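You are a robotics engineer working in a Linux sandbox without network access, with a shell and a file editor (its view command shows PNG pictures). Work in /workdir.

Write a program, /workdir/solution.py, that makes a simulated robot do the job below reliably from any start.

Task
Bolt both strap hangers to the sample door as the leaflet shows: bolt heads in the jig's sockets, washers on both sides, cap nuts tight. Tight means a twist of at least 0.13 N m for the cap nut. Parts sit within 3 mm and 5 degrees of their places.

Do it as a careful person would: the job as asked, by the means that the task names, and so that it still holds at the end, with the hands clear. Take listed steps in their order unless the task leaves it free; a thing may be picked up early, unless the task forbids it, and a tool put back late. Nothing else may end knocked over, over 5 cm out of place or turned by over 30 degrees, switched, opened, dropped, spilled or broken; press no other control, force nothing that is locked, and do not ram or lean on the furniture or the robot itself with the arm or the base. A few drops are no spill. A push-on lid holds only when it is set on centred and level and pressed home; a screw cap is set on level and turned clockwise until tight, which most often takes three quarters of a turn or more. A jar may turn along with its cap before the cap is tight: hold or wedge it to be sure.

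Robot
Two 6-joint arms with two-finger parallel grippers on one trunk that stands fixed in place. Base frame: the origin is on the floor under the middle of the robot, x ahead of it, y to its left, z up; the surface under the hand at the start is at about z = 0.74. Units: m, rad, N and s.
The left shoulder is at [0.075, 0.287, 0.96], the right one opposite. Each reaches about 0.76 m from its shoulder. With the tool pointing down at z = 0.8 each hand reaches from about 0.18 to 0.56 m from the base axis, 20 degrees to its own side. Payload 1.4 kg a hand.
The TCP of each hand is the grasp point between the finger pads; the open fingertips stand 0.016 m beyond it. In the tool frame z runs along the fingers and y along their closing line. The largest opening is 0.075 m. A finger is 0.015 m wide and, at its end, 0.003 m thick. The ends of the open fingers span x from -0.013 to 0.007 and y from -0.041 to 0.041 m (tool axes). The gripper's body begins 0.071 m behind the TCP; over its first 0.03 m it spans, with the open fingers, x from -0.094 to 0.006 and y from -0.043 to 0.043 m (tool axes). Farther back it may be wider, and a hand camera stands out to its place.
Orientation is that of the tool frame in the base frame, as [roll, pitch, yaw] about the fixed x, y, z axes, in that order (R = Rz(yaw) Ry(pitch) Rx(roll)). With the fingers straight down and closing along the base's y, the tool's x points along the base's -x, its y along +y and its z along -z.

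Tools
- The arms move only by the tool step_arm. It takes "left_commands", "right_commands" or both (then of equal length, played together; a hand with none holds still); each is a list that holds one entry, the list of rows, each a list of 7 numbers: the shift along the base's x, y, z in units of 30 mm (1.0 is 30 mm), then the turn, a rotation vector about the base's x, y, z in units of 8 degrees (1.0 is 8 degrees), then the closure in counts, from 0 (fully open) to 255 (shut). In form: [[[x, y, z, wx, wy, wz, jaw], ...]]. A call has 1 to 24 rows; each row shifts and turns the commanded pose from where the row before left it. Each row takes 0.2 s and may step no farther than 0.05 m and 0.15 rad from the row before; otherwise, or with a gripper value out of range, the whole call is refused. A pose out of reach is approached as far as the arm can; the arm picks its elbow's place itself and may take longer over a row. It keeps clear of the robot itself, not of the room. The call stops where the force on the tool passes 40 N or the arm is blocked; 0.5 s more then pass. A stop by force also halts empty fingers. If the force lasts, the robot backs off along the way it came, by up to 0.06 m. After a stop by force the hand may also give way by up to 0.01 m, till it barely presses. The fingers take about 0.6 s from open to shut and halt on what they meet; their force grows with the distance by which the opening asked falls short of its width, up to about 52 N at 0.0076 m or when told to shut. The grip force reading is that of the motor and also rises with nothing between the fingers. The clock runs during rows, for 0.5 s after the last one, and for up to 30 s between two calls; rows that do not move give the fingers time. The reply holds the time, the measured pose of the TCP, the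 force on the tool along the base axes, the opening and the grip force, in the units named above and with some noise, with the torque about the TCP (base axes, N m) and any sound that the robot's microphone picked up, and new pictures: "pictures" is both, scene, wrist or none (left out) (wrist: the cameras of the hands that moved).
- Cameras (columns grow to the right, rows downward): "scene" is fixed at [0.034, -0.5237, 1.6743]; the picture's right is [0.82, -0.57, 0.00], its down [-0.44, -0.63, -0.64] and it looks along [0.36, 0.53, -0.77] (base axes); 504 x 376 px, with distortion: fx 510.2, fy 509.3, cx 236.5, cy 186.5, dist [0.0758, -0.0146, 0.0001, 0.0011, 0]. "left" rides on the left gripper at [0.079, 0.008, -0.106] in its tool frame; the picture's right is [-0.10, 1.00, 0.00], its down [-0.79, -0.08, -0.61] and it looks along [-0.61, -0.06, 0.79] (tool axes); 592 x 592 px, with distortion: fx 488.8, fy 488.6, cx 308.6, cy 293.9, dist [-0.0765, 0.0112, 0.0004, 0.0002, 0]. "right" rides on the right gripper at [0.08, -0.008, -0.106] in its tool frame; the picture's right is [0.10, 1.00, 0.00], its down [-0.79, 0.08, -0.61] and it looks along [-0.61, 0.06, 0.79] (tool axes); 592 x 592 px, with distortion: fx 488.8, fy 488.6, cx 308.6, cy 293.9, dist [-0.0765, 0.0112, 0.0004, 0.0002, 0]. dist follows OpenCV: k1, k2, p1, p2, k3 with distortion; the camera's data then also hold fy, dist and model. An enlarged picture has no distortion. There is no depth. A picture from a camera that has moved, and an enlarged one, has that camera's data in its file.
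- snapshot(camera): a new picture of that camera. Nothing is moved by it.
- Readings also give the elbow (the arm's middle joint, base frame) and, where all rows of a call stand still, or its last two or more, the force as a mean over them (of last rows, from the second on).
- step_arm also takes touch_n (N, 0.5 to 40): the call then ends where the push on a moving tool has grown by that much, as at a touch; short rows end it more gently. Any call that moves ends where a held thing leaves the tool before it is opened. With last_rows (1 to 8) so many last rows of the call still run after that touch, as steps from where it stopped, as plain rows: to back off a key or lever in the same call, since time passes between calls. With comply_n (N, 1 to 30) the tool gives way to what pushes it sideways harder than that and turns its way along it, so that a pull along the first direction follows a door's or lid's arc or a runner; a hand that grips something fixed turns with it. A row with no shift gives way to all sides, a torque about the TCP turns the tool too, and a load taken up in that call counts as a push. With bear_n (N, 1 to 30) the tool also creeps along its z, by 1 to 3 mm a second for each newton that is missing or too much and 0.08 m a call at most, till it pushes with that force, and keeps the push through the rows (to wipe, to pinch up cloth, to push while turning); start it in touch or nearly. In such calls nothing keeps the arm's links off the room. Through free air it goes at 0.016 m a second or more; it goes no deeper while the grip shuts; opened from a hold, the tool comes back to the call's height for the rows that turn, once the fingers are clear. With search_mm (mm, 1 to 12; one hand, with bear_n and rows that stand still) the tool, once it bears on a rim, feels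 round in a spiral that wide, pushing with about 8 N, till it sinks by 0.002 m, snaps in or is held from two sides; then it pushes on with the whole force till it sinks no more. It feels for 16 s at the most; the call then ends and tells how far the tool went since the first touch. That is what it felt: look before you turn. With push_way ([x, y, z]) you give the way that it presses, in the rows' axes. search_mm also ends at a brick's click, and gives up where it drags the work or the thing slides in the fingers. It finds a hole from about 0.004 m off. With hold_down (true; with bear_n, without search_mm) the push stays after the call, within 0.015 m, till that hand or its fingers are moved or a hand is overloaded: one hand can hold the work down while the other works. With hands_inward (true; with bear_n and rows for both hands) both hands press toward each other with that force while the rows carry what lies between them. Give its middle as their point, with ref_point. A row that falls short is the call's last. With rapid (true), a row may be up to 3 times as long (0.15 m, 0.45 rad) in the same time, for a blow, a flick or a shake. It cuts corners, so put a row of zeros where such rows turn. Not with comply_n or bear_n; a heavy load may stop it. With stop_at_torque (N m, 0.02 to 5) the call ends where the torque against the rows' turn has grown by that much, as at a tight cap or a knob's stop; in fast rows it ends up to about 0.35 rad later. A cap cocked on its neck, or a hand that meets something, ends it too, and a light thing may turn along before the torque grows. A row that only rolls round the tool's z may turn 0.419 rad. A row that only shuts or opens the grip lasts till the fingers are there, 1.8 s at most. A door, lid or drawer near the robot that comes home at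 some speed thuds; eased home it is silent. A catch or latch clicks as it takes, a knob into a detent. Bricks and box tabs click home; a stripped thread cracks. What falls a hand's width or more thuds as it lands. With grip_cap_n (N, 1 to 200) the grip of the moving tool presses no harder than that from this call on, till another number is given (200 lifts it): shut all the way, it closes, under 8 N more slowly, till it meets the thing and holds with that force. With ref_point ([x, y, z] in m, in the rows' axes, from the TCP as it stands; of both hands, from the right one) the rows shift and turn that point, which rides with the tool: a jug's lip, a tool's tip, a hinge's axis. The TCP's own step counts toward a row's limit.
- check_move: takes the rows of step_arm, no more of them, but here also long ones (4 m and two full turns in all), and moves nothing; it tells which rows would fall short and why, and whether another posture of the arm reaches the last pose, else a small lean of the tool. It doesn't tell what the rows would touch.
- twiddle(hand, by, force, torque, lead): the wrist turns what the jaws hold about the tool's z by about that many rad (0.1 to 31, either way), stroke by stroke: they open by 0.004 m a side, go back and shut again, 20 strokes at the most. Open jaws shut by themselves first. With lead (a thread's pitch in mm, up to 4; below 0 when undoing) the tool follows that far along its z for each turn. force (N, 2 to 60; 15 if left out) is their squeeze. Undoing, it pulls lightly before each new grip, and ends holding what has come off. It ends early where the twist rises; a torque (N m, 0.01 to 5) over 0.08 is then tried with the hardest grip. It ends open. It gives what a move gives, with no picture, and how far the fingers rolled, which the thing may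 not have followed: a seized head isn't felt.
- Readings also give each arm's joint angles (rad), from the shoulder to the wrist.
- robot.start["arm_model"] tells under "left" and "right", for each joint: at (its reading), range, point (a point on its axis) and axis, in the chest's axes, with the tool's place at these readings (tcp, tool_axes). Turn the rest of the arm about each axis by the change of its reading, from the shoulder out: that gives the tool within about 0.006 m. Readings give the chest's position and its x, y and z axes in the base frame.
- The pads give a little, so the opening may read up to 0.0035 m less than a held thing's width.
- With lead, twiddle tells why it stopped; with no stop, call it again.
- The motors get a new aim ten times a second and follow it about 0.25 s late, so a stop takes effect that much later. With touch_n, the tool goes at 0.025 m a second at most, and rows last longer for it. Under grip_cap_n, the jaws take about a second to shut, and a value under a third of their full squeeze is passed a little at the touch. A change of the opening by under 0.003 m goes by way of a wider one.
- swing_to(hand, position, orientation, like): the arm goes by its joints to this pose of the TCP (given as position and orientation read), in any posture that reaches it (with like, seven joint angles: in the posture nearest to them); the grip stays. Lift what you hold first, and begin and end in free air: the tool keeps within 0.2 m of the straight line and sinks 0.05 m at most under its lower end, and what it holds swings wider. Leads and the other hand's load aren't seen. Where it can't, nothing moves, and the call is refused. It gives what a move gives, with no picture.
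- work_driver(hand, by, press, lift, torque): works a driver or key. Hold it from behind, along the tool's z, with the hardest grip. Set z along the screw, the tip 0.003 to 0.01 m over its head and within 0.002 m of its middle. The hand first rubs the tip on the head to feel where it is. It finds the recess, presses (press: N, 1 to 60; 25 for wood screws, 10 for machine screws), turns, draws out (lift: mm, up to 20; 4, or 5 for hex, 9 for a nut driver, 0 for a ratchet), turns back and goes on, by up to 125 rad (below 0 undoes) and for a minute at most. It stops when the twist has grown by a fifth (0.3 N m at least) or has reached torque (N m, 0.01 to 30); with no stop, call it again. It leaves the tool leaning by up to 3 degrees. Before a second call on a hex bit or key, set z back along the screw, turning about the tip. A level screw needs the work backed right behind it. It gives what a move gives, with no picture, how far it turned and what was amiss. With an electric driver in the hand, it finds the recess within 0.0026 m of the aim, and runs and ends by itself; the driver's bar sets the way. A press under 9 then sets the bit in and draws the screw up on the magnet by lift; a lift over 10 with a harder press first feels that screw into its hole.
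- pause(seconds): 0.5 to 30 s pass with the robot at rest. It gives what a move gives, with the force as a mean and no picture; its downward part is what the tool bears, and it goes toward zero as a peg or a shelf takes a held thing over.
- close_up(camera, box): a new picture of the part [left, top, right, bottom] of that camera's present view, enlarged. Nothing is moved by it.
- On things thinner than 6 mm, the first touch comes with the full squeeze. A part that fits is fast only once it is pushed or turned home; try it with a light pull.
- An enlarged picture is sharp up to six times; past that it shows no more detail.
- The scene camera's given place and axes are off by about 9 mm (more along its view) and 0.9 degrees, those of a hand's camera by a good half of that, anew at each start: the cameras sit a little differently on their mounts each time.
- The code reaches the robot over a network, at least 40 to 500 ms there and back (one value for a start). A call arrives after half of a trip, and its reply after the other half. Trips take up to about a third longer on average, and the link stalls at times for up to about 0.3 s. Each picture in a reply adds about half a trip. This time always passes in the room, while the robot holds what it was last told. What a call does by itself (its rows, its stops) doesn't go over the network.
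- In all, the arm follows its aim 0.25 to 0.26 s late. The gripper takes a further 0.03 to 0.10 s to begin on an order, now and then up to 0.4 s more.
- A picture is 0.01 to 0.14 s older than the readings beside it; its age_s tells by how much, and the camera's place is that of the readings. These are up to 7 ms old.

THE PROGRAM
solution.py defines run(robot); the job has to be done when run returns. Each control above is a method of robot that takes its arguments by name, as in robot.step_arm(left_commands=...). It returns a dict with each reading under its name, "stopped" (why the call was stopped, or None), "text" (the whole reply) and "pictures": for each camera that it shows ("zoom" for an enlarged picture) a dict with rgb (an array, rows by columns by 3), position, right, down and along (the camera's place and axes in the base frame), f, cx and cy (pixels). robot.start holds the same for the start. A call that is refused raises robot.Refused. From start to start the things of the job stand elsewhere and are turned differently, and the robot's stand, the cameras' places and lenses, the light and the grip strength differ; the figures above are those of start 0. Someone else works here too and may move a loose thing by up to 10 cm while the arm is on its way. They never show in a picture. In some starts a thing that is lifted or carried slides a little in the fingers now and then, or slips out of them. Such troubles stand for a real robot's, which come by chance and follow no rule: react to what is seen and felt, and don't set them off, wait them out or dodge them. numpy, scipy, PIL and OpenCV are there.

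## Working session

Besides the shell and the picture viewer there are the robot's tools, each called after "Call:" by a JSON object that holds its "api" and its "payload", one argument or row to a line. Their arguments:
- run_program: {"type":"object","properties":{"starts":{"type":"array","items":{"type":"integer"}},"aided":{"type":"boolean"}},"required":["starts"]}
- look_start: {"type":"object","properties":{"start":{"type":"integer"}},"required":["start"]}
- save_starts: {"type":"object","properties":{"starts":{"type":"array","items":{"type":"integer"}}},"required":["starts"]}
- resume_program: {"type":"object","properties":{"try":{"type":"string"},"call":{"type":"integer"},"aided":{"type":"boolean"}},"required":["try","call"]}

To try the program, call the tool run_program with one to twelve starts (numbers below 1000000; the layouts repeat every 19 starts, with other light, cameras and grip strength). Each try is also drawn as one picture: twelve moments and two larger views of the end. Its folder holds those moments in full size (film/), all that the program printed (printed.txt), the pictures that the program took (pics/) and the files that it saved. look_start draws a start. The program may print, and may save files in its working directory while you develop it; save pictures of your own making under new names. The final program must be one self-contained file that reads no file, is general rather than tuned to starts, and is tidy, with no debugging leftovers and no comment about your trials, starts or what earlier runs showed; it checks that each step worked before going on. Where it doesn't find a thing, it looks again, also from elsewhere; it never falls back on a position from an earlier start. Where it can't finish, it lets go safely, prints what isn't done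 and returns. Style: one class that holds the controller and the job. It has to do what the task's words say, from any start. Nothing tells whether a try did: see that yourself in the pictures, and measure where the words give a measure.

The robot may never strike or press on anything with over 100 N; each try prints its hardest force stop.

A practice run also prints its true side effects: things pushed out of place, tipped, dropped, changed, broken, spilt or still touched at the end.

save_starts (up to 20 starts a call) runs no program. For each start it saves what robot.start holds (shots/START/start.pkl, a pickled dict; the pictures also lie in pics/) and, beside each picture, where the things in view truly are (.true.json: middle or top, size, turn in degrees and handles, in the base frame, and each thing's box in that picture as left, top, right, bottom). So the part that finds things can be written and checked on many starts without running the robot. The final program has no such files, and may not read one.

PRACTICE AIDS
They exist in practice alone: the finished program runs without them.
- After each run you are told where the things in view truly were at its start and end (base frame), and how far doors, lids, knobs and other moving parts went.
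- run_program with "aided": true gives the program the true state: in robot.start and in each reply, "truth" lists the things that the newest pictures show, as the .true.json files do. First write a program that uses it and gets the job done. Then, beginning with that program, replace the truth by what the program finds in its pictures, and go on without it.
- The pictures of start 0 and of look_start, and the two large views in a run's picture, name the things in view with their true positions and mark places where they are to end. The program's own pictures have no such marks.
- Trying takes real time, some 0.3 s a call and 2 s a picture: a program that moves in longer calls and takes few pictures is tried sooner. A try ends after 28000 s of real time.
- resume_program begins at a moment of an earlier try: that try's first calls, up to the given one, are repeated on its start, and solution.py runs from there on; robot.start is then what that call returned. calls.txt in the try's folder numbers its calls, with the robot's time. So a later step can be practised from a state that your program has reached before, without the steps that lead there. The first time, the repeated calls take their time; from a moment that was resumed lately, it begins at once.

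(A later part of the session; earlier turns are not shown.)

```bash
cd /workdir && ls && wc -l src/*.py solution.py && cat build.sh && free -g && nproc && cat src/scenario.py src/dev.py
```

```text
build.sh
dev
pics
runs
shots
solution.py
src
start0
tmp
   395 src/a_geo.py
   180 src/b_model.py
   423 src/c_control.py
   413 src/d_job.py
   149 src/dev.py
    36 src/scenario.py
  1564 solution.py
  3160 total
#!/bin/bash
# build.sh [final]
cd /workdir
python - "$1" <<'P'
import sys,re
parts=[open('src/'+n).read().strip('\n') for n in ('a_geo.py','b_model.py','c_control.py','d_job.py')]
s=parts[0]+'\n\n\n'+parts[1]+'\n\n\n'+parts[2]+'\n\n'+parts[3]+'\n'
if sys.argv[1]=='final':
    s=''.join(l for l in s.splitlines(True) if '# DEV' not in l)
else:
    s+='\n\n'+open('src/dev.py').read()
    open('dev/job.py','w').write(s)
open('solution.py','w').write(s)
compile(s,'solution.py','exec'); print(len(s.splitlines()),'lines')
P
               total        used        free      shared  buff/cache   available
Mem:               3           0           2           0           1           3
Swap:              0           0           0
2

def scenario(job, start):
    job.survey(); job.flush(); job.report()
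    for parts in (job.bolts, job.washers, job.nuts):
        parts.sort(key=lambda p: -norm(p.pose[:2, 3] - job.left.base[:2, 3]))
    job.washers = [job.washers[i] for i in (0, 1, 6, 7, 2, 3, 4, 5)]
    def fit(part, *a): job.persist(part, lambda: job.fit(part, *a))
    if start in (0, 3, 12):
        a, door = job.left, job.door
        home = flat(.44, .345, TABLE_Z)
        def trip():
            job.take(a, door, home)
            for dx, dz in ((0, .06), (.04, .02), (-.04, .06), (0, .02)) * 2:
                before = door.pose
                job.move(a, shifted(home, (dx, 0, dz)) @ inverse(door.pose), pace=.5)
                job.check_hold(a); job.note('SLID', difference(job.where(door), job.tool(a) @ before) / spread(1, 1, 1, 1), a.gap)
            job.lower_to(a, .738); job.let_go(a, job.where(door), spread(3, 3, 2, 2), None)
        for k in range(14):
            GRIP_POINTS['door'] = (0, 0, (42, 28)[k % 2]); job.note('GRIP', GRIP_POINTS['door'])
            job.persist(door, trip)
        return
    for i in range(4): fit(job.bolts[i], i, SOCKET_FLOOR)
    job.checkpoint('bolts')
    for i in range(4): fit(job.washers[i], i, HEAD_TOP)
    job.checkpoint('washers')
    job.persist(job.door, job.fit_door)
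    job.checkpoint('door')
    job.persist(job.hangers[0], lambda: job.fit_hanger(job.hangers[0], job.right))
    job.persist(job.hangers[1], lambda: job.fit_hanger(job.hangers[1], job.left))
    job.checkpoint('hangers')
    for i in range(4): fit(job.washers[4 + i], i, STRAP_TOP)
    job.checkpoint('top')
    for i in range(4):
        job.limit = (.45, .6, .45, 2)[i]
        fit(job.nuts[i], i, 0)
    job.park(job.left); job.park(job.right)
import os, pickle, time, traceback
cv2.setNumThreads(1)
np.set_printoptions(precision=2, suppress=True, linewidth=200)
try:
    import threadpoolctl; threadpoolctl.threadpool_limits(1)
except Exception:
    pass


def overlay(picture, drawn, s=1.5):
    im = cv2.resize((255 * (np.clip(picture.rgb, 0, 255) / 255) ** 0.65).astype(np.uint8)[:, :, ::-1], None, fx=s, fy=s, interpolation=cv2.INTER_CUBIC)
    for marks, weights in drawn:
        for p, w in zip(marks.pixels, weights):
            cv2.circle(im, tuple(np.round(((p + .5) * s - .5) * 16).astype(int).tolist()), 22, (0, 255, 0) if w > .5 else (0, 0, 255), -1, cv2.LINE_AA, 4)
    return im if picture.camera.holder is None else im[::-1, ::-1]


class Dev(HangerJob):
    quiet = False

    def __init__(self, robot):
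        self.calls, self.clock, self.moves, self.shown, self.truth = 0, 0.0, [], None, []
        os.makedirs('ov', exist_ok=True)
        super().__init__(robot)

    def note(self, *a):
        with open('log.txt', 'a') as f:
            print('%d %.0fs' % (self.calls, self.clock), *a, file=f)

    def __getstate__(self):
        return {k: v for k, v in vars(self).items() if k not in ('robot', 'moves', 'shown')}

    def checkpoint(self, name):
        pickle.dump(self.__getstate__(), open('ck_%s.pkl' % name, 'wb')); self.note('CHECKPOINT', name)
        pickle.dump(self.moves, open('moves.pkl', 'wb'))

    def flush(self):
        if self.shown is not None:
            p = self.shown
            drawn = []
            sc = self.scene(p.camera, [t for t in self.things if t.solids and t.pose is not None and (t.holder is None or t.holder is p.camera.holder or t.kind not in ('finger',))])
            m = outline(p, sc)
            if len(m.owner):
                o, st = edge_candidates(p, m, 4)
                drawn = [(m, ((np.abs(o) < np.maximum(1.5, 0.2 * m.scale)[:, None]) & (st > .3)).any(1))]
            cv2.imwrite('ov/%04d.jpg' % p.number, overlay(p, drawn))
            self.note('  pic', p.number, p.camera.kind, 'f%.0f' % p.focal[0], ' '.join(p.results))
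            self.shown = None

    def photograph(self, camera, point=None, width=None):
        self.flush()
        p = super().photograph(camera, point, width)
        self.calls += 1
        p.number, p.results = self.calls, []
        rgb, p.rgb = p.rgb, np.clip(p.rgb + .5, 0, 255).astype(np.uint8)
        pickle.dump((self.__getstate__(), p), open('ov/%04d.pkl' % p.number, 'wb'))
        p.rgb = rgb
        self.shown = p
        return p

    def match(self, picture, group, *a, **k):
        before = inverse(self.where(picture.camera)) @ self.where(group[0]) if group else None
        picture.weights = np.zeros(1)
        share = super().match(picture, group, *a, **k)
        text = '%s:%.2f' % (group[0].kind if group else '-', picture.weights.mean())
        if len(group) == 1 and share:
            text += str(difference(inverse(self.where(picture.camera)) @ self.where(group[0]), before)[:3].round(4) / MM).replace(' ', ',').replace(',,', ',')
        if not share:
            text += '(no)'
        picture.results.append(text)
        return share

    def play(self, arm, aims, openings=None, steps=None, **options):
        self.flush()
        before = arm.joints
        self.calls += (len(aims) + 23) // 24
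        kind = traceback.extract_stack(limit=2)[0].name
        reply = super().play(arm, aims, openings, steps, **options)
        self.clock = reply['clock']
        self.moves.append(dict(call=self.calls, arm=arm.name, kind=kind, before=before, aims=np.array(aims), after=arm.joints, load=arm.load,
                               path=np.array(self.last_path) if kind == 'follow' else None, turns=getattr(self, 'turns', None), gap=arm.gap,
                               force=reply[arm.name + '_wrist_force'], torque=reply[arm.name + '_torque'], grip=reply[arm.name + '_finger_force']))
        extra = [l for l in reply['text'].split('\n') if any(w in l.lower() for w in ('sound', 'thud', 'click', 'crack', 'heard'))]
        if kind == 'follow':
            self.note('  move', arm.name, len(aims), 'miss mrad', (arm.joints - self.last_path[-1]) / MRAD, 'mm', difference(chain(arm.base, arm.joints)[0], chain(arm.base, self.last_path[-1])[0])[:3] / MM, *extra)
        elif kind == 'pulse':
            self.note('  pulse', np.round(self.turns / MRAD, 1), '->', np.round((arm.joints - before) / MRAD, 1), *extra)
        else:
            self.note(' ', kind, np.round((arm.joints - before) / MRAD, 1), 'gap %.1f' % (arm.gap / MM), 'grip', reply[arm.name + '_finger_force'], *extra)
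        return reply

    def swing(self, arm, goal):
        self.flush(); self.calls += 1
        r = super().swing(arm, goal)
        self.note('swing', arm.name, difference(chain(arm.base, arm.joints)[0], goal) / MM, r['stopped'])
        return r

    def pulse(self, arm, turns):
        self.turns = turns
        super().pulse(arm, turns)

    def trim(self, arm, on_tool, goal, tolerance, *a, **k):
        first = difference(goal, self.tool(arm) @ on_tool) / spread(1, 1, 1, 1)
        n = super().trim(arm, on_tool, goal, tolerance, *a, **k)
        self.note(' trim', n, np.round(first, 1), '->', np.round(difference(goal, self.tool(arm) @ on_tool) / spread(1, 1, 1, 1), 1))
        return n

    def lower(self, arm, depth, *a, **k):
        z = self.tool(arm)[2, 3]
        super().lower(arm, depth, *a, **k)
        self.note(' lower %.1f got %.1f' % (depth / MM, (z - self.tool(arm)[2, 3]) / MM))

    def pick(self, arm, part, *a, **k):
        self.note('PICK', arm.name, part.kind, self.where(part)[:3, 3] / MM, [round(v / DEG) for v in a if isinstance(v, float)])
        super().pick(arm, part, *a, **k)
        self.note(' in hand', part.pose[:3, 3] / MM, 'tilt %.1f' % (tilt_of(self.where(part)) / DEG))

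    def tighten(self, arm, nut):
        self.photograph(arm.camera, self.grip_point(nut), .1)
        self.set_jaws(arm, 0)
        T, p, q0 = self.tool(arm), self.grip_point(nut), arm.joints
        for k in range(1, 14):
            goal = pose(p) @ flat(yaw=-2.5 * k * DEG) @ pose(-p) @ T
            r = self.follow(arm, [goal])
            lag = self.friction(arm, self.last_path[-1])[0] - self.friction(arm, arm.joints)[0]
            w = np.linalg.solve(jacobian(self.true_chain(arm, arm.joints)[1], p).T, STIFFNESS * lag)
            self.note('TIGHT', k, 'turned %.1f' % (difference(self.tool(arm), T)[5] / DEG), 'wrench', w, r[arm.name + '_torque'], 'gap %.1f' % (arm.gap / MM), r[arm.name + '_finger_force'])
            if w[5] < -self.limit: break
        self.photograph(arm.camera, self.grip_point(nut), .1)

    def report(self):
        for t in [self.jig, self.board, self.door, *self.hangers]:
            self.note(t.kind, None if t.pose is None else (self.where(t)[:3, 3] / MM, round(yaw_of(self.where(t)) / DEG, 1)))
        for arm in (self.left, self.right):
            self.note(arm.name, 'offset', arm.errors[OFFSET] / MRAD, 'sag', arm.errors[SAG] / MRAD, 'base', arm.errors[BASE] / MM, 'mount', difference(arm.camera.pose, arm.camera.mount) / MM)


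def run(robot):
    start = int(os.getcwd().rstrip('/').split('start')[-1].split('_')[0])
    job = Dev(robot)
    t0 = time.time()
    space = dict(globals())
    exec(open('/workdir/src/scenario.py').read(), space)
    try:
        space['scenario'](job, start)
    except Exception:
        job.note('FAILED', traceback.format_exc()); print(traceback.format_exc()[-100:])
    job.flush(); job.report(); job.checkpoint('end')
    print('calls', job.calls, 'clock', job.clock, 'real %.0f' % (time.time() - t0), 'cpu %.0f' % time.process_time())
```

```bash
cd /workdir && cat src/d_job.py
```

```text
    # ------------------------------------------------------------ reaching

    def bearing(self, arm, point):
        return np.arctan2(*(point - arm.base[:3, 3])[1::-1])

    def elbow_at(self, arm, goal):
        """How far the elbow is bent at a goal; 0 where the arm can't get there with room to spare."""
        joints = self.solve(arm, goal, np.array([self.bearing(arm, goal[:3, 3]), 0.8, 1.4, 0.3, 0, 0]))
        miss = difference(goal, self.true_chain(arm, joints)[0])
        return joints[2] if norm(miss) < 0.003 and (np.abs(joints) < HIGHEST - 0.05).all() else 0

    def lean_for(self, arm, point, yaw):
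        """The least lean with which the arm grips at a point with its elbow well bent, or None."""
        for lean in np.arange(15, 41, 3):
            if self.elbow_at(arm, grip_pose(point, yaw, lean * DEG)) > np.interp(lean, (27, 39), (1.1, 0.8)):
                return lean * DEG
        return None

    def travel(self, arm, goal, height=TRAVEL_Z):
        """Up, across and down to a goal."""
        start = self.tool(arm)
        if norm(difference(goal, start)[:2]) < 25 * MM:
            return self.move(arm, goal)
        self.move(arm, *[raised(T, height - T[2, 3]) for T in (start, goal) if T[2, 3] < height - 5 * MM], goal,
                  pace=0.5 if arm.load[0] else 1)

    def other(self, arm):
        return self.right if arm is self.left else self.left

    def park(self, arm):
        rest = grip_pose((0.27, 0.36 * arm.side, 0.95), 0, 0)
        if norm(difference(rest, self.tool(arm))[:3]) > 0.04:
            self.travel(arm, rest)

    # ------------------------------------------------------------ finding

    def survey(self):
        """Finds the jig, the board, the door and the hangers, from as many places as it takes."""
        for arm in (self.left, self.right):
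            self.swing(arm, grip_pose((0.27, 0.36 * arm.side, 0.95), 0, 0))
        yaws = np.arange(-36, 37, 4) * DEG
        wanted = [(self.board, (0.48, -0.2), 0), (self.jig, (0.55, 0.05), 0), (self.door, (0.46, 0.35), 0),
                  *[(hanger, (0.74, 0.35), np.pi / 2) for hanger in self.hangers]]
        views = [(self.right, 0.29, -0.22, 0), (self.right, 0.40, -0.03, 12), (self.left, 0.36, 0.35, 0),
                 (self.left, 0.50, 0.38, 10), (self.left, 0.42, 0.10, -8)]
        for arm, x, y, yaw in views:
            self.park(self.other(arm))
            self.travel(arm, grip_pose((x, y, 0.97), yaw * DEG, 10 * DEG))
            picture = self.photograph(arm.camera)
            self.take_bearings(picture)
            for thing, centre, heading in wanted:
                if thing.pose is None and norm(np.subtract(centre, (x + 0.15, y))) < 0.15:
                    self.find(picture, thing, centre, 0.18, heading + yaws)
        self.hangers.sort(key=lambda hanger: hanger.pose[0, 3])
        self.park(self.left)
        self.look(self.overview)

    def seek(self, thing, centre, yaws, askew=0.0):
        """Looks for a thing around a centre, from as many places as it takes."""
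        thing.pose = thing.holder = None
        arm = self.left if centre[1] > 0.1 else self.right
        self.park(self.other(arm))
        arm.opening = 0.075
        for aside in ((0, 0), (0, -0.08), (0, 0.08), (-0.08, 0), (0.08, 0)):
            outward = self.bearing(arm, np.r_[centre[:2], 0])
            x, y = np.add(centre[:2], aside) - 0.15 * np.array([np.cos(outward), np.sin(outward)])
            self.travel(arm, grip_pose((np.clip(x, 0.25, 0.5), np.clip(y, -0.4, 0.38), 0.97), outward, 10 * DEG))
            picture = self.photograph(arm.camera)
            self.take_bearings(picture)
            if self.find(picture, thing, centre, 0.15, yaws, askew):
                return
        raise RuntimeError(f"a {thing.kind} is not to be found")

    def regain(self, part):
        """Gets both hands clear after a setback, and finds the part again unless it is still held."""
        T = self.where(part)
        for arm in (self.left, self.right):
            if arm.held and arm.gap < GRIP_WIDTHS[part.kind] - 4 * MM:
                arm.held, arm.load = None, NO_LOAD
            if not arm.held:
                arm.opening = max(arm.opening, 40 * MM)
            self.move(arm, raised(self.tool(arm), max(TRAVEL_Z - self.tool(arm)[2, 3], 10 * MM)))
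            self.swing(arm, arm.aim)
        if not (self.left.held or self.right.held):
            self.seek(part, T[:3, 3], yaw_of(T) + np.arange(-48, 49, 4) * DEG, 2)

    def persist(self, part, action):
        for _ in range(4):
            try:
                return action()
            except RuntimeError as setback:
                self.note("SETBACK", setback)  # DEV
                self.regain(part)
        raise RuntimeError(f"a {part.kind} could not be fitted")

    # ------------------------------------------------------------ handling

    def seat(self, index, height):
        """A pose on the axis of one of the jig's sockets."""
        return self.where(self.jig) @ flat(*np.array(SOCKETS[index]) * MM, height)

    def grip_point(self, part, T=None):
        return apply(self.where(part) if T is None else T, np.array(GRIP_POINTS[part.kind]) * MM)

    def portray(self, arm, part, width):
        middle = apply(self.where(part), part.solids[-1].middle * 0.6)
        return self.photograph(arm.camera, middle, None if part.kind in LOADS else width)

    def inspect(self, arm, part, width=0.075):
        picture = self.portray(arm, part, width)
        self.take_bearings(picture, [part])
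        return self.match(picture, [part])

    def pick(self, arm, part, yaw, lean):
        def grip(height=0.0):
            point = self.grip_point(part)
            return advanced(grip_pose((*point[:2], max(point[2], TABLE_Z)), yaw, lean),
                            -height * self.sinking(arm, point))

        width = GRIP_WIDTHS[part.kind]
        arm.opening = width + 16 * MM
        self.park(self.other(arm))
        self.travel(arm, raised(grip(), 40 * MM))
        self.doubt(part, spread(0.5, 0.05, 0.1, 0))
        if not self.inspect(arm, part, 0.14):
            raise RuntimeError(f"a {part.kind} is not where it was")
        if part.kind == "nut":
            self.measure_flats(arm, part)
            yaw += wrap(yaw_of(self.where(part)) - yaw, 60 * DEG)
        self.move(arm, grip(8 * MM))
        for _ in range(3):
            self.inspect(arm, part)
            if not self.trim(arm, np.eye(4), grip(7 * MM), spread(1, 3.5, 2, 2)):
                break
        if self.grip_point(part)[2] < TABLE_Z:
            self.lower(arm, self.tool(arm)[2, 3] - grip()[2, 3] + 2 * MM)
        else:
            self.lower(arm, self.tool(arm)[2, 3] - grip()[2, 3])
            self.trim(arm, np.eye(4), grip(), spread(1.5, 2, 3, 3))
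        self.set_jaws(arm, width - (12 if part.kind in LOADS else 5) * MM, rows=5)
        self.assume(part, self.where(part), spread(0.7, 0.15, 1.5, 2), like=part, holder=arm)
        part.pose[1, 3] -= self.grip_point(part, part.pose)[1]
        self.hold(arm, part)
        if arm.gap < width - 4 * MM:
            raise RuntimeError(f"a {part.kind} is not in the hand")
        self.inspect(arm, part)
        self.move(arm, raised(self.tool(arm), 30 * MM), pace=0.25)
        if part.kind == "bolt":
            self.doubt(part, spread(0.05, 2, 0.3, 0))
            self.measure_flats(arm, part)

    def check_hold(self, arm, width=0.075):
        """Sees where the held part is; it may have slid down in the fingers, or out of them."""
        part = arm.held
        picture = self.portray(arm, part, width)
        self.take_bearings(picture)
        for spreads, slack in ((spread(0.05, 1.5, 0.3, 0.2), 25), (spread(0.5, 5, 4, 2), 60)):
            self.doubt(part, spreads, self.grip_point(part, np.eye(4)))
            if arm.gap > GRIP_WIDTHS[part.kind] - 4 * MM and self.match(picture, [part], slack):
                return
        raise RuntimeError(f"a {part.kind} is not in the hand")

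    @staticmethod
    def hold(arm, part):
        weight, centre = LOADS.get(part.kind, NO_LOAD)
        arm.held, arm.load = part, (weight, apply(part.pose, centre))

    def measure_flats(self, arm, part):
        """Finds how a six-sided part is turned about its axis."""
        def twist(angle):
            self.assume(part, self.where(part) @ flat(yaw=angle), spread(0.1, 0.05, 0.1, 6), like=part, holder=part.holder)

        picture = self.photograph(arm.camera, apply(self.where(part), 12 * MM * UP), 0.06)
        self.take_bearings(picture, [part])
        return self.best_guess(picture, [part], [partial(twist, a) for a in np.arange(-24, 25, 12) * DEG], 25, 0.4)

    def line_up(self, arm, target, tolerance, watch=None, clearance=5 * MM):
        """Brings the held part to just over a target, a function that gives the part's pose there."""
        def hover(height):
            return advanced(target(), -height * self.sinking(arm, target()[:3, 3]))

        part = arm.held
        self.move(arm, hover(clearance + MM) @ inverse(part.pose))
        for count in range(8):
            self.check_hold(arm)
            if watch:
                watch()
            if not self.trim(arm, part.pose, hover(clearance), tolerance * (1 + 0.1 * count)):
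                return

    def carry(self, arm, T, height=TRAVEL_Z):
        part = arm.held
        self.travel(arm, T @ inverse(part.pose), height)
        self.check_hold(arm, 0.16)

    def thread_on(self, arm, target, tolerance, depth, watch=None):
        """Lowers the held part through the target until it has gone in; where it catches, tries anew."""
        for _ in range(5):
            self.line_up(arm, target, tolerance, watch)
            self.lower_to(arm, target()[2, 3] - depth - 2.5 * MM)
            self.check_hold(arm)
            T = self.where(arm.held)
            self.note("sunk", difference(T, target()) / spread(1, 1, 1, 1))  # DEV
            height = T[2, 3] - target()[2, 3]
            if height < -depth:
                return
            if not watch:
                # One camera tells distance poorly; the height at which the part caught tells it better.
                sight = T[:3, 3] - self.where(arm.camera)[:3, 3]
                shift = -sight / sight[2] * np.clip(0.7 * height, -MM, MM)
                arm.held.pose = inverse(self.tool(arm)) @ shifted(T, shift)
        raise RuntimeError(f"a {arm.held.kind} does not go into its place")

    def let_go(self, arm, T, spreads, like):
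        """Opens the hand, takes the part to settle at T, and lifts the hand clear."""
        part, arm.load = arm.held, NO_LOAD
        if part.kind in LOADS:
            self.set_jaws(arm, arm.opening)
        self.set_jaws(arm, GRIP_WIDTHS[part.kind] + 14 * MM, rows=5)
        self.assume(part, T, spreads, like=like)
        arm.held = None
        self.move(arm, raised(self.tool(arm), 25 * MM), pace=0.4)
        T0 = inverse(self.where(self.jig)) @ T  # DEV
        seen = self.inspect(arm, part, 0.09)
        self.note("RESULT", part.kind, seen > 0, difference(inverse(self.where(self.jig)) @ self.where(part), T0) / spread(1, 1, 1, 1))  # DEV
        return seen

    def lower_to(self, arm, height):
        self.lower(arm, self.where(arm.held)[2, 3] - height)

    def facing(self, arm, T, period=None):
        """The turn of T about its z, by whole periods if given, that has the holding hand point outward."""
        tool = T @ inverse(arm.held.pose)
        off = wrap(self.bearing(arm, T[:3, 3]) - np.arctan2(-tool[0, 1], tool[1, 1]))
        return off - wrap(off, period) if period else off

    def take(self, arm, part, T, swing=0.0):
        """Picks a part up with a lean that also serves at T."""
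        if arm.held is part:
            return
        points = [self.grip_point(part), self.grip_point(part, T)]
        yaws = [yaw_of(self.where(part)), yaw_of(T)] if part.kind in LOADS else [self.bearing(arm, p) for p in points]
        leans = [self.lean_for(arm, point, yaw + swing) for point, yaw in zip(points, yaws)]
        self.pick(arm, part, yaws[0], max(leans[0], leans[1] + tilt_of(self.where(part)) - tilt_of(T)))

    def pass_over(self, arm, part, T):
        """Sets a part down on the bench where the other hand can take it."""
        self.take(arm, part, T)
        if part.kind not in LOADS:
            T = T @ flat(yaw=self.facing(arm, T))
        self.carry(arm, raised(T, 12 * MM))
        self.trim(arm, part.pose, raised(T, 10 * MM), spread(8, 6, 2, 10))
        self.lower_to(arm, T[2, 3] - 2 * MM)
        self.inspect(arm, part)  # DEV
        self.let_go(arm, shifted(T, difference(self.where(part), T)[:3] * (1, 1, 0)), spread(2.5, 0.1, 0.2, 3), None)

    def fit(self, part, index, height):
        arm = self.right if index < 2 else self.left
        point = self.grip_point(part)
        if (self.lean_for(arm, point, self.bearing(arm, point) + 30 * DEG * (part.kind == "nut")) or 9) > 37 * DEG:
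            self.pass_over(self.right, part, flat(0.345, 0.03, TABLE_Z))
        entry = SOCKET_RIM - 0.5 * MM if part.kind == "bolt" else BOLT_TIP - 1.2 * MM
        self.take(arm, part, self.seat(index, entry), 0 if part.kind == "washer" else 30 * DEG)
        yaw = self.facing(arm, self.seat(index, entry), 60 * DEG if part.kind == "bolt" else None)
        if part.kind == "nut":
            yaw += 30 * DEG

        def target():
            T = self.seat(index, entry) @ flat(yaw=yaw)
            return T if part.kind == "bolt" else pose(apply(self.where(self.bolts[index]), (entry - SOCKET_FLOOR) * UP), T[:3, :3])

        self.carry(arm, raised(target(), 25 * MM))
        if part.kind == "bolt":
            self.thread_on(arm, target, spread(0.6, 2, 2, 2), 1.8 * MM)
            return self.let_go(arm, self.seat(index, height) @ flat(yaw=yaw), spread(0.3, 0.1, 0.2, 3), self.jig)
        if part.kind == "washer":
            self.thread_on(arm, target, spread(0.45, 2, 4, 10), 1.5 * MM)
            return self.let_go(arm, self.seat(index, height) @ flat(yaw=yaw), spread(0.7, 0.3, 1, 0), self.jig)
        self.line_up(arm, target, spread(0.45, 2, 3, 10), clearance=4 * MM)
        self.lower_to(arm, target()[2, 3] - 2 * MM)
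        self.check_hold(arm)
        self.note("sunk", difference(self.where(part), target()) / spread(1, 1, 1, 1))  # DEV
        self.screw_down(arm, index)

    def screw_down(self, arm, index):
        """Turns the held nut down, a sixth of a turn with each stroke, until it is tight."""
        def sweep(start, end, rows, press=0.0):
            point = self.grip_point(nut) - press * UP
            return [grip_pose(point, outward + (start + (end - start) * share) * DEG, lean) for share in eased(rows)]

        nut, lean = arm.held, np.pi - tilt_of(self.tool(arm))
        outward = self.bearing(arm, self.seat(index, 0)[:3, 3])
        level = flat(*self.where(nut)[:3, 3], outward + 30 * DEG)
        self.assume(nut, level, spread(0.3, 0.5, 1, 3), like=nut)
        arm.held = None
        for count in range(60):
            rows = 10 if count < 4 or count > 33 else 6
            reply = self.follow(arm, sweep(30, -30, rows, 2 * MM), 13 * MM, stop_at_torque=0.2)
            self.note("STROKE", count, reply[arm.name + "_torque"], reply[arm.name + "_wrist_force"], "gap %.1f" % (arm.gap / MM), reply["stopped"])  # DEV
            if reply["stopped"] and count > 20:
                break
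            nut.pose = raised(nut.pose, -PITCH / 6)
            self.follow(arm, sweep(-30, 30, rows), 36 * MM)
            if count % 4 == 0:
                self.doubt(nut, spread(0.1, 0.6, 0.1, 3))
                seen = self.inspect(arm, nut, 0.1)
                self.note("NUT", count, seen > 0, difference(self.where(nut), self.seat(index, WASHER_TOP))[:3] / MM)  # DEV
        self.tighten(arm, nut)  # DEV
        self.set_jaws(arm, 36 * MM)
        self.move(arm, raised(self.tool(arm), 40 * MM), pace=0.4)
        self.swing(arm, arm.aim)
        self.inspect(arm, nut, 0.1)

    def set_down(self, arm, target, tolerance, watch):
        """Lowers a part that is on the bolts to its target, step by step and keeping it in line."""
        part = arm.held
        for _ in range(8):
            height = self.where(part)[2, 3] - target()[2, 3]
            self.trim(arm, part.pose, raised(target(), height), tolerance, 4)
            if height < 9 * MM:
                break
            self.lower(arm, min(9 * MM, height - 5 * MM), plumb=True)
            self.inspect(arm, part)
            watch()
        self.lower(arm, self.where(part)[2, 3] - target()[2, 3] + 4 * MM, plumb=True)
        watch()  # DEV

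    def fit_door(self):
        def at(height):
            return self.where(self.jig) @ flat(-45 * MM, 0, height)

        def watch():
            self.look(self.right.camera, door)
            self.look(self.overview, door, at=at(BOLT_TIP)[:3, 3] + (0.04, 0, 0), width=0.33)

        arm, door = self.left, self.door
        self.take(arm, door, at(BOLT_TIP))
        self.carry(arm, at(BOLT_TIP + 25 * MM), 0.89)
        self.right.opening = 0.075
        self.travel(self.right, grip_pose(apply(at(0), (-0.02, -0.21, 0.10)), 55 * DEG, 28 * DEG))
        watch()
        self.thread_on(arm, lambda: at(BOLT_TIP - 11 * MM), spread(0.6, 2, 0.6, 0.25), 4 * MM, watch)
        self.set_down(arm, lambda: at(DOOR_SEAT), spread(0.9, 4, 1.2, 0.45), watch)
        self.let_go(arm, at(DOOR_SEAT), spread(1, 0.5, 0.3, 0.5), self.jig)
        watch()

    def fit_hanger(self, hanger, arm):
        def at(height):
            return self.where(self.jig) @ flat(0, arm.side * 100 * MM, height)

        def watch():
            self.look(helper.camera, hanger, at=at(BOLT_TIP)[:3, 3] + (0.04, 0, 0), width=0.22)

        helper = self.other(arm)
        self.fetch(hanger, flat(0.54, 0.29, TABLE_Z, 75 * DEG) @ ON_WHEEL)
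        if arm is self.right:
            self.pass_over(self.left, hanger, flat(0.29, -0.01, TABLE_Z, 55 * DEG) @ ON_WHEEL)
        self.take(arm, hanger, at(BOLT_TIP))
        self.carry(arm, at(BOLT_TIP + 30 * MM))
        helper.opening = 0.075
        self.travel(helper, grip_pose(apply(at(0), (-0.06, helper.side * 0.2, 0.13)), arm.side * 65 * DEG, 25 * DEG))
        watch()
        self.thread_on(arm, lambda: at(BOLT_TIP - 1.2 * MM), spread(0.5, 2, 1.2, 0.6), 3 * MM, watch)
        self.set_down(arm, lambda: at(DOOR_TOP), spread(0.9, 4, 2, 1.5), watch)
        self.let_go(arm, at(DOOR_TOP), spread(1, 0.5, 0.3, 1), self.jig)
        watch()

    def fetch(self, hanger, T):
        """Pinches a hanger's strap from the side, which reaches farther, and lays it down at T."""
        def pinch(at, back=0.0):
            tool = at @ pose(np.array([40, 0, 2.2]) * MM, (20 * DEG, 0, 0)) @ on_strap
            return shifted(tool, back * at[:3, 1])

        arm = self.left
        on_strap = pose((0, 11 * MM, 0), np.array([[-1, 0, 0], [0, 0, -1], [0, -1, 0.0]]))
        arm.opening = 24 * MM
        self.park(self.right)
        self.travel(arm, raised(pinch(self.where(hanger), 45 * MM), 20 * MM))
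        self.look(arm.camera, hanger)
        self.move(arm, pinch(self.where(hanger), 32 * MM))
        self.look(arm.camera, hanger)
        self.trim(arm, np.eye(4), pinch(self.where(hanger), 32 * MM), spread(3, 1.5, 2, 2))
        self.move(arm, pinch(self.where(hanger)), pace=0.3)
        self.look(arm.camera, hanger)
        self.trim(arm, np.eye(4), pinch(self.where(hanger)), spread(4, 2, 3, 3), 3)
        grip = inverse(self.where(hanger)) @ self.tool(arm)
        self.attach(hanger, arm, inverse(pose((*grip[:2, 3], 2.2 * MM), on_strap[:3, :3])), spread(3, 0.5, 1.5, 4))
        self.hold(arm, hanger)
        self.set_jaws(arm, 0, rows=8)
        self.look(arm.camera)  # DEV
        self.move(arm, raised(self.tool(arm), 40 * MM), pace=0.3)
        self.look(arm.camera)  # DEV
        self.travel(arm, raised(pinch(T), 25 * MM), 0.81)
        self.look(arm.camera)
        self.move(arm, raised(pinch(T), 6 * MM), pace=0.3)
        self.look(arm.camera)  # DEV
        arm.load = NO_LOAD
        self.set_jaws(arm, 14 * MM, rows=3)
        arm.opening, arm.held = 22 * MM, None
        self.assume(hanger, T, spread(8, 0.3, 0.5, 6))
        self.move(arm, pinch(T))
        self.photograph(arm.camera)  # DEV
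        self.move(arm, pinch(T, 40 * MM), raised(pinch(T, 45 * MM), 40 * MM), pace=0.4)
        arm.opening = 0.075
        self.travel(arm, grip_pose(apply(T, (0.03, 0, 0)) + 0.11 * UP, yaw_of(T), 10 * DEG))
        picture = self.photograph(arm.camera)
        self.take_bearings(picture, [hanger])
        self.find(picture, hanger, T[:2, 3], 0.05, yaw_of(T) + np.arange(-20, 21, 4) * DEG)
        self.note("LAID", difference(self.where(hanger), T) / spread(1, 1, 1, 1))  # DEV


def run(robot):
    HangerJob(robot).work()
```

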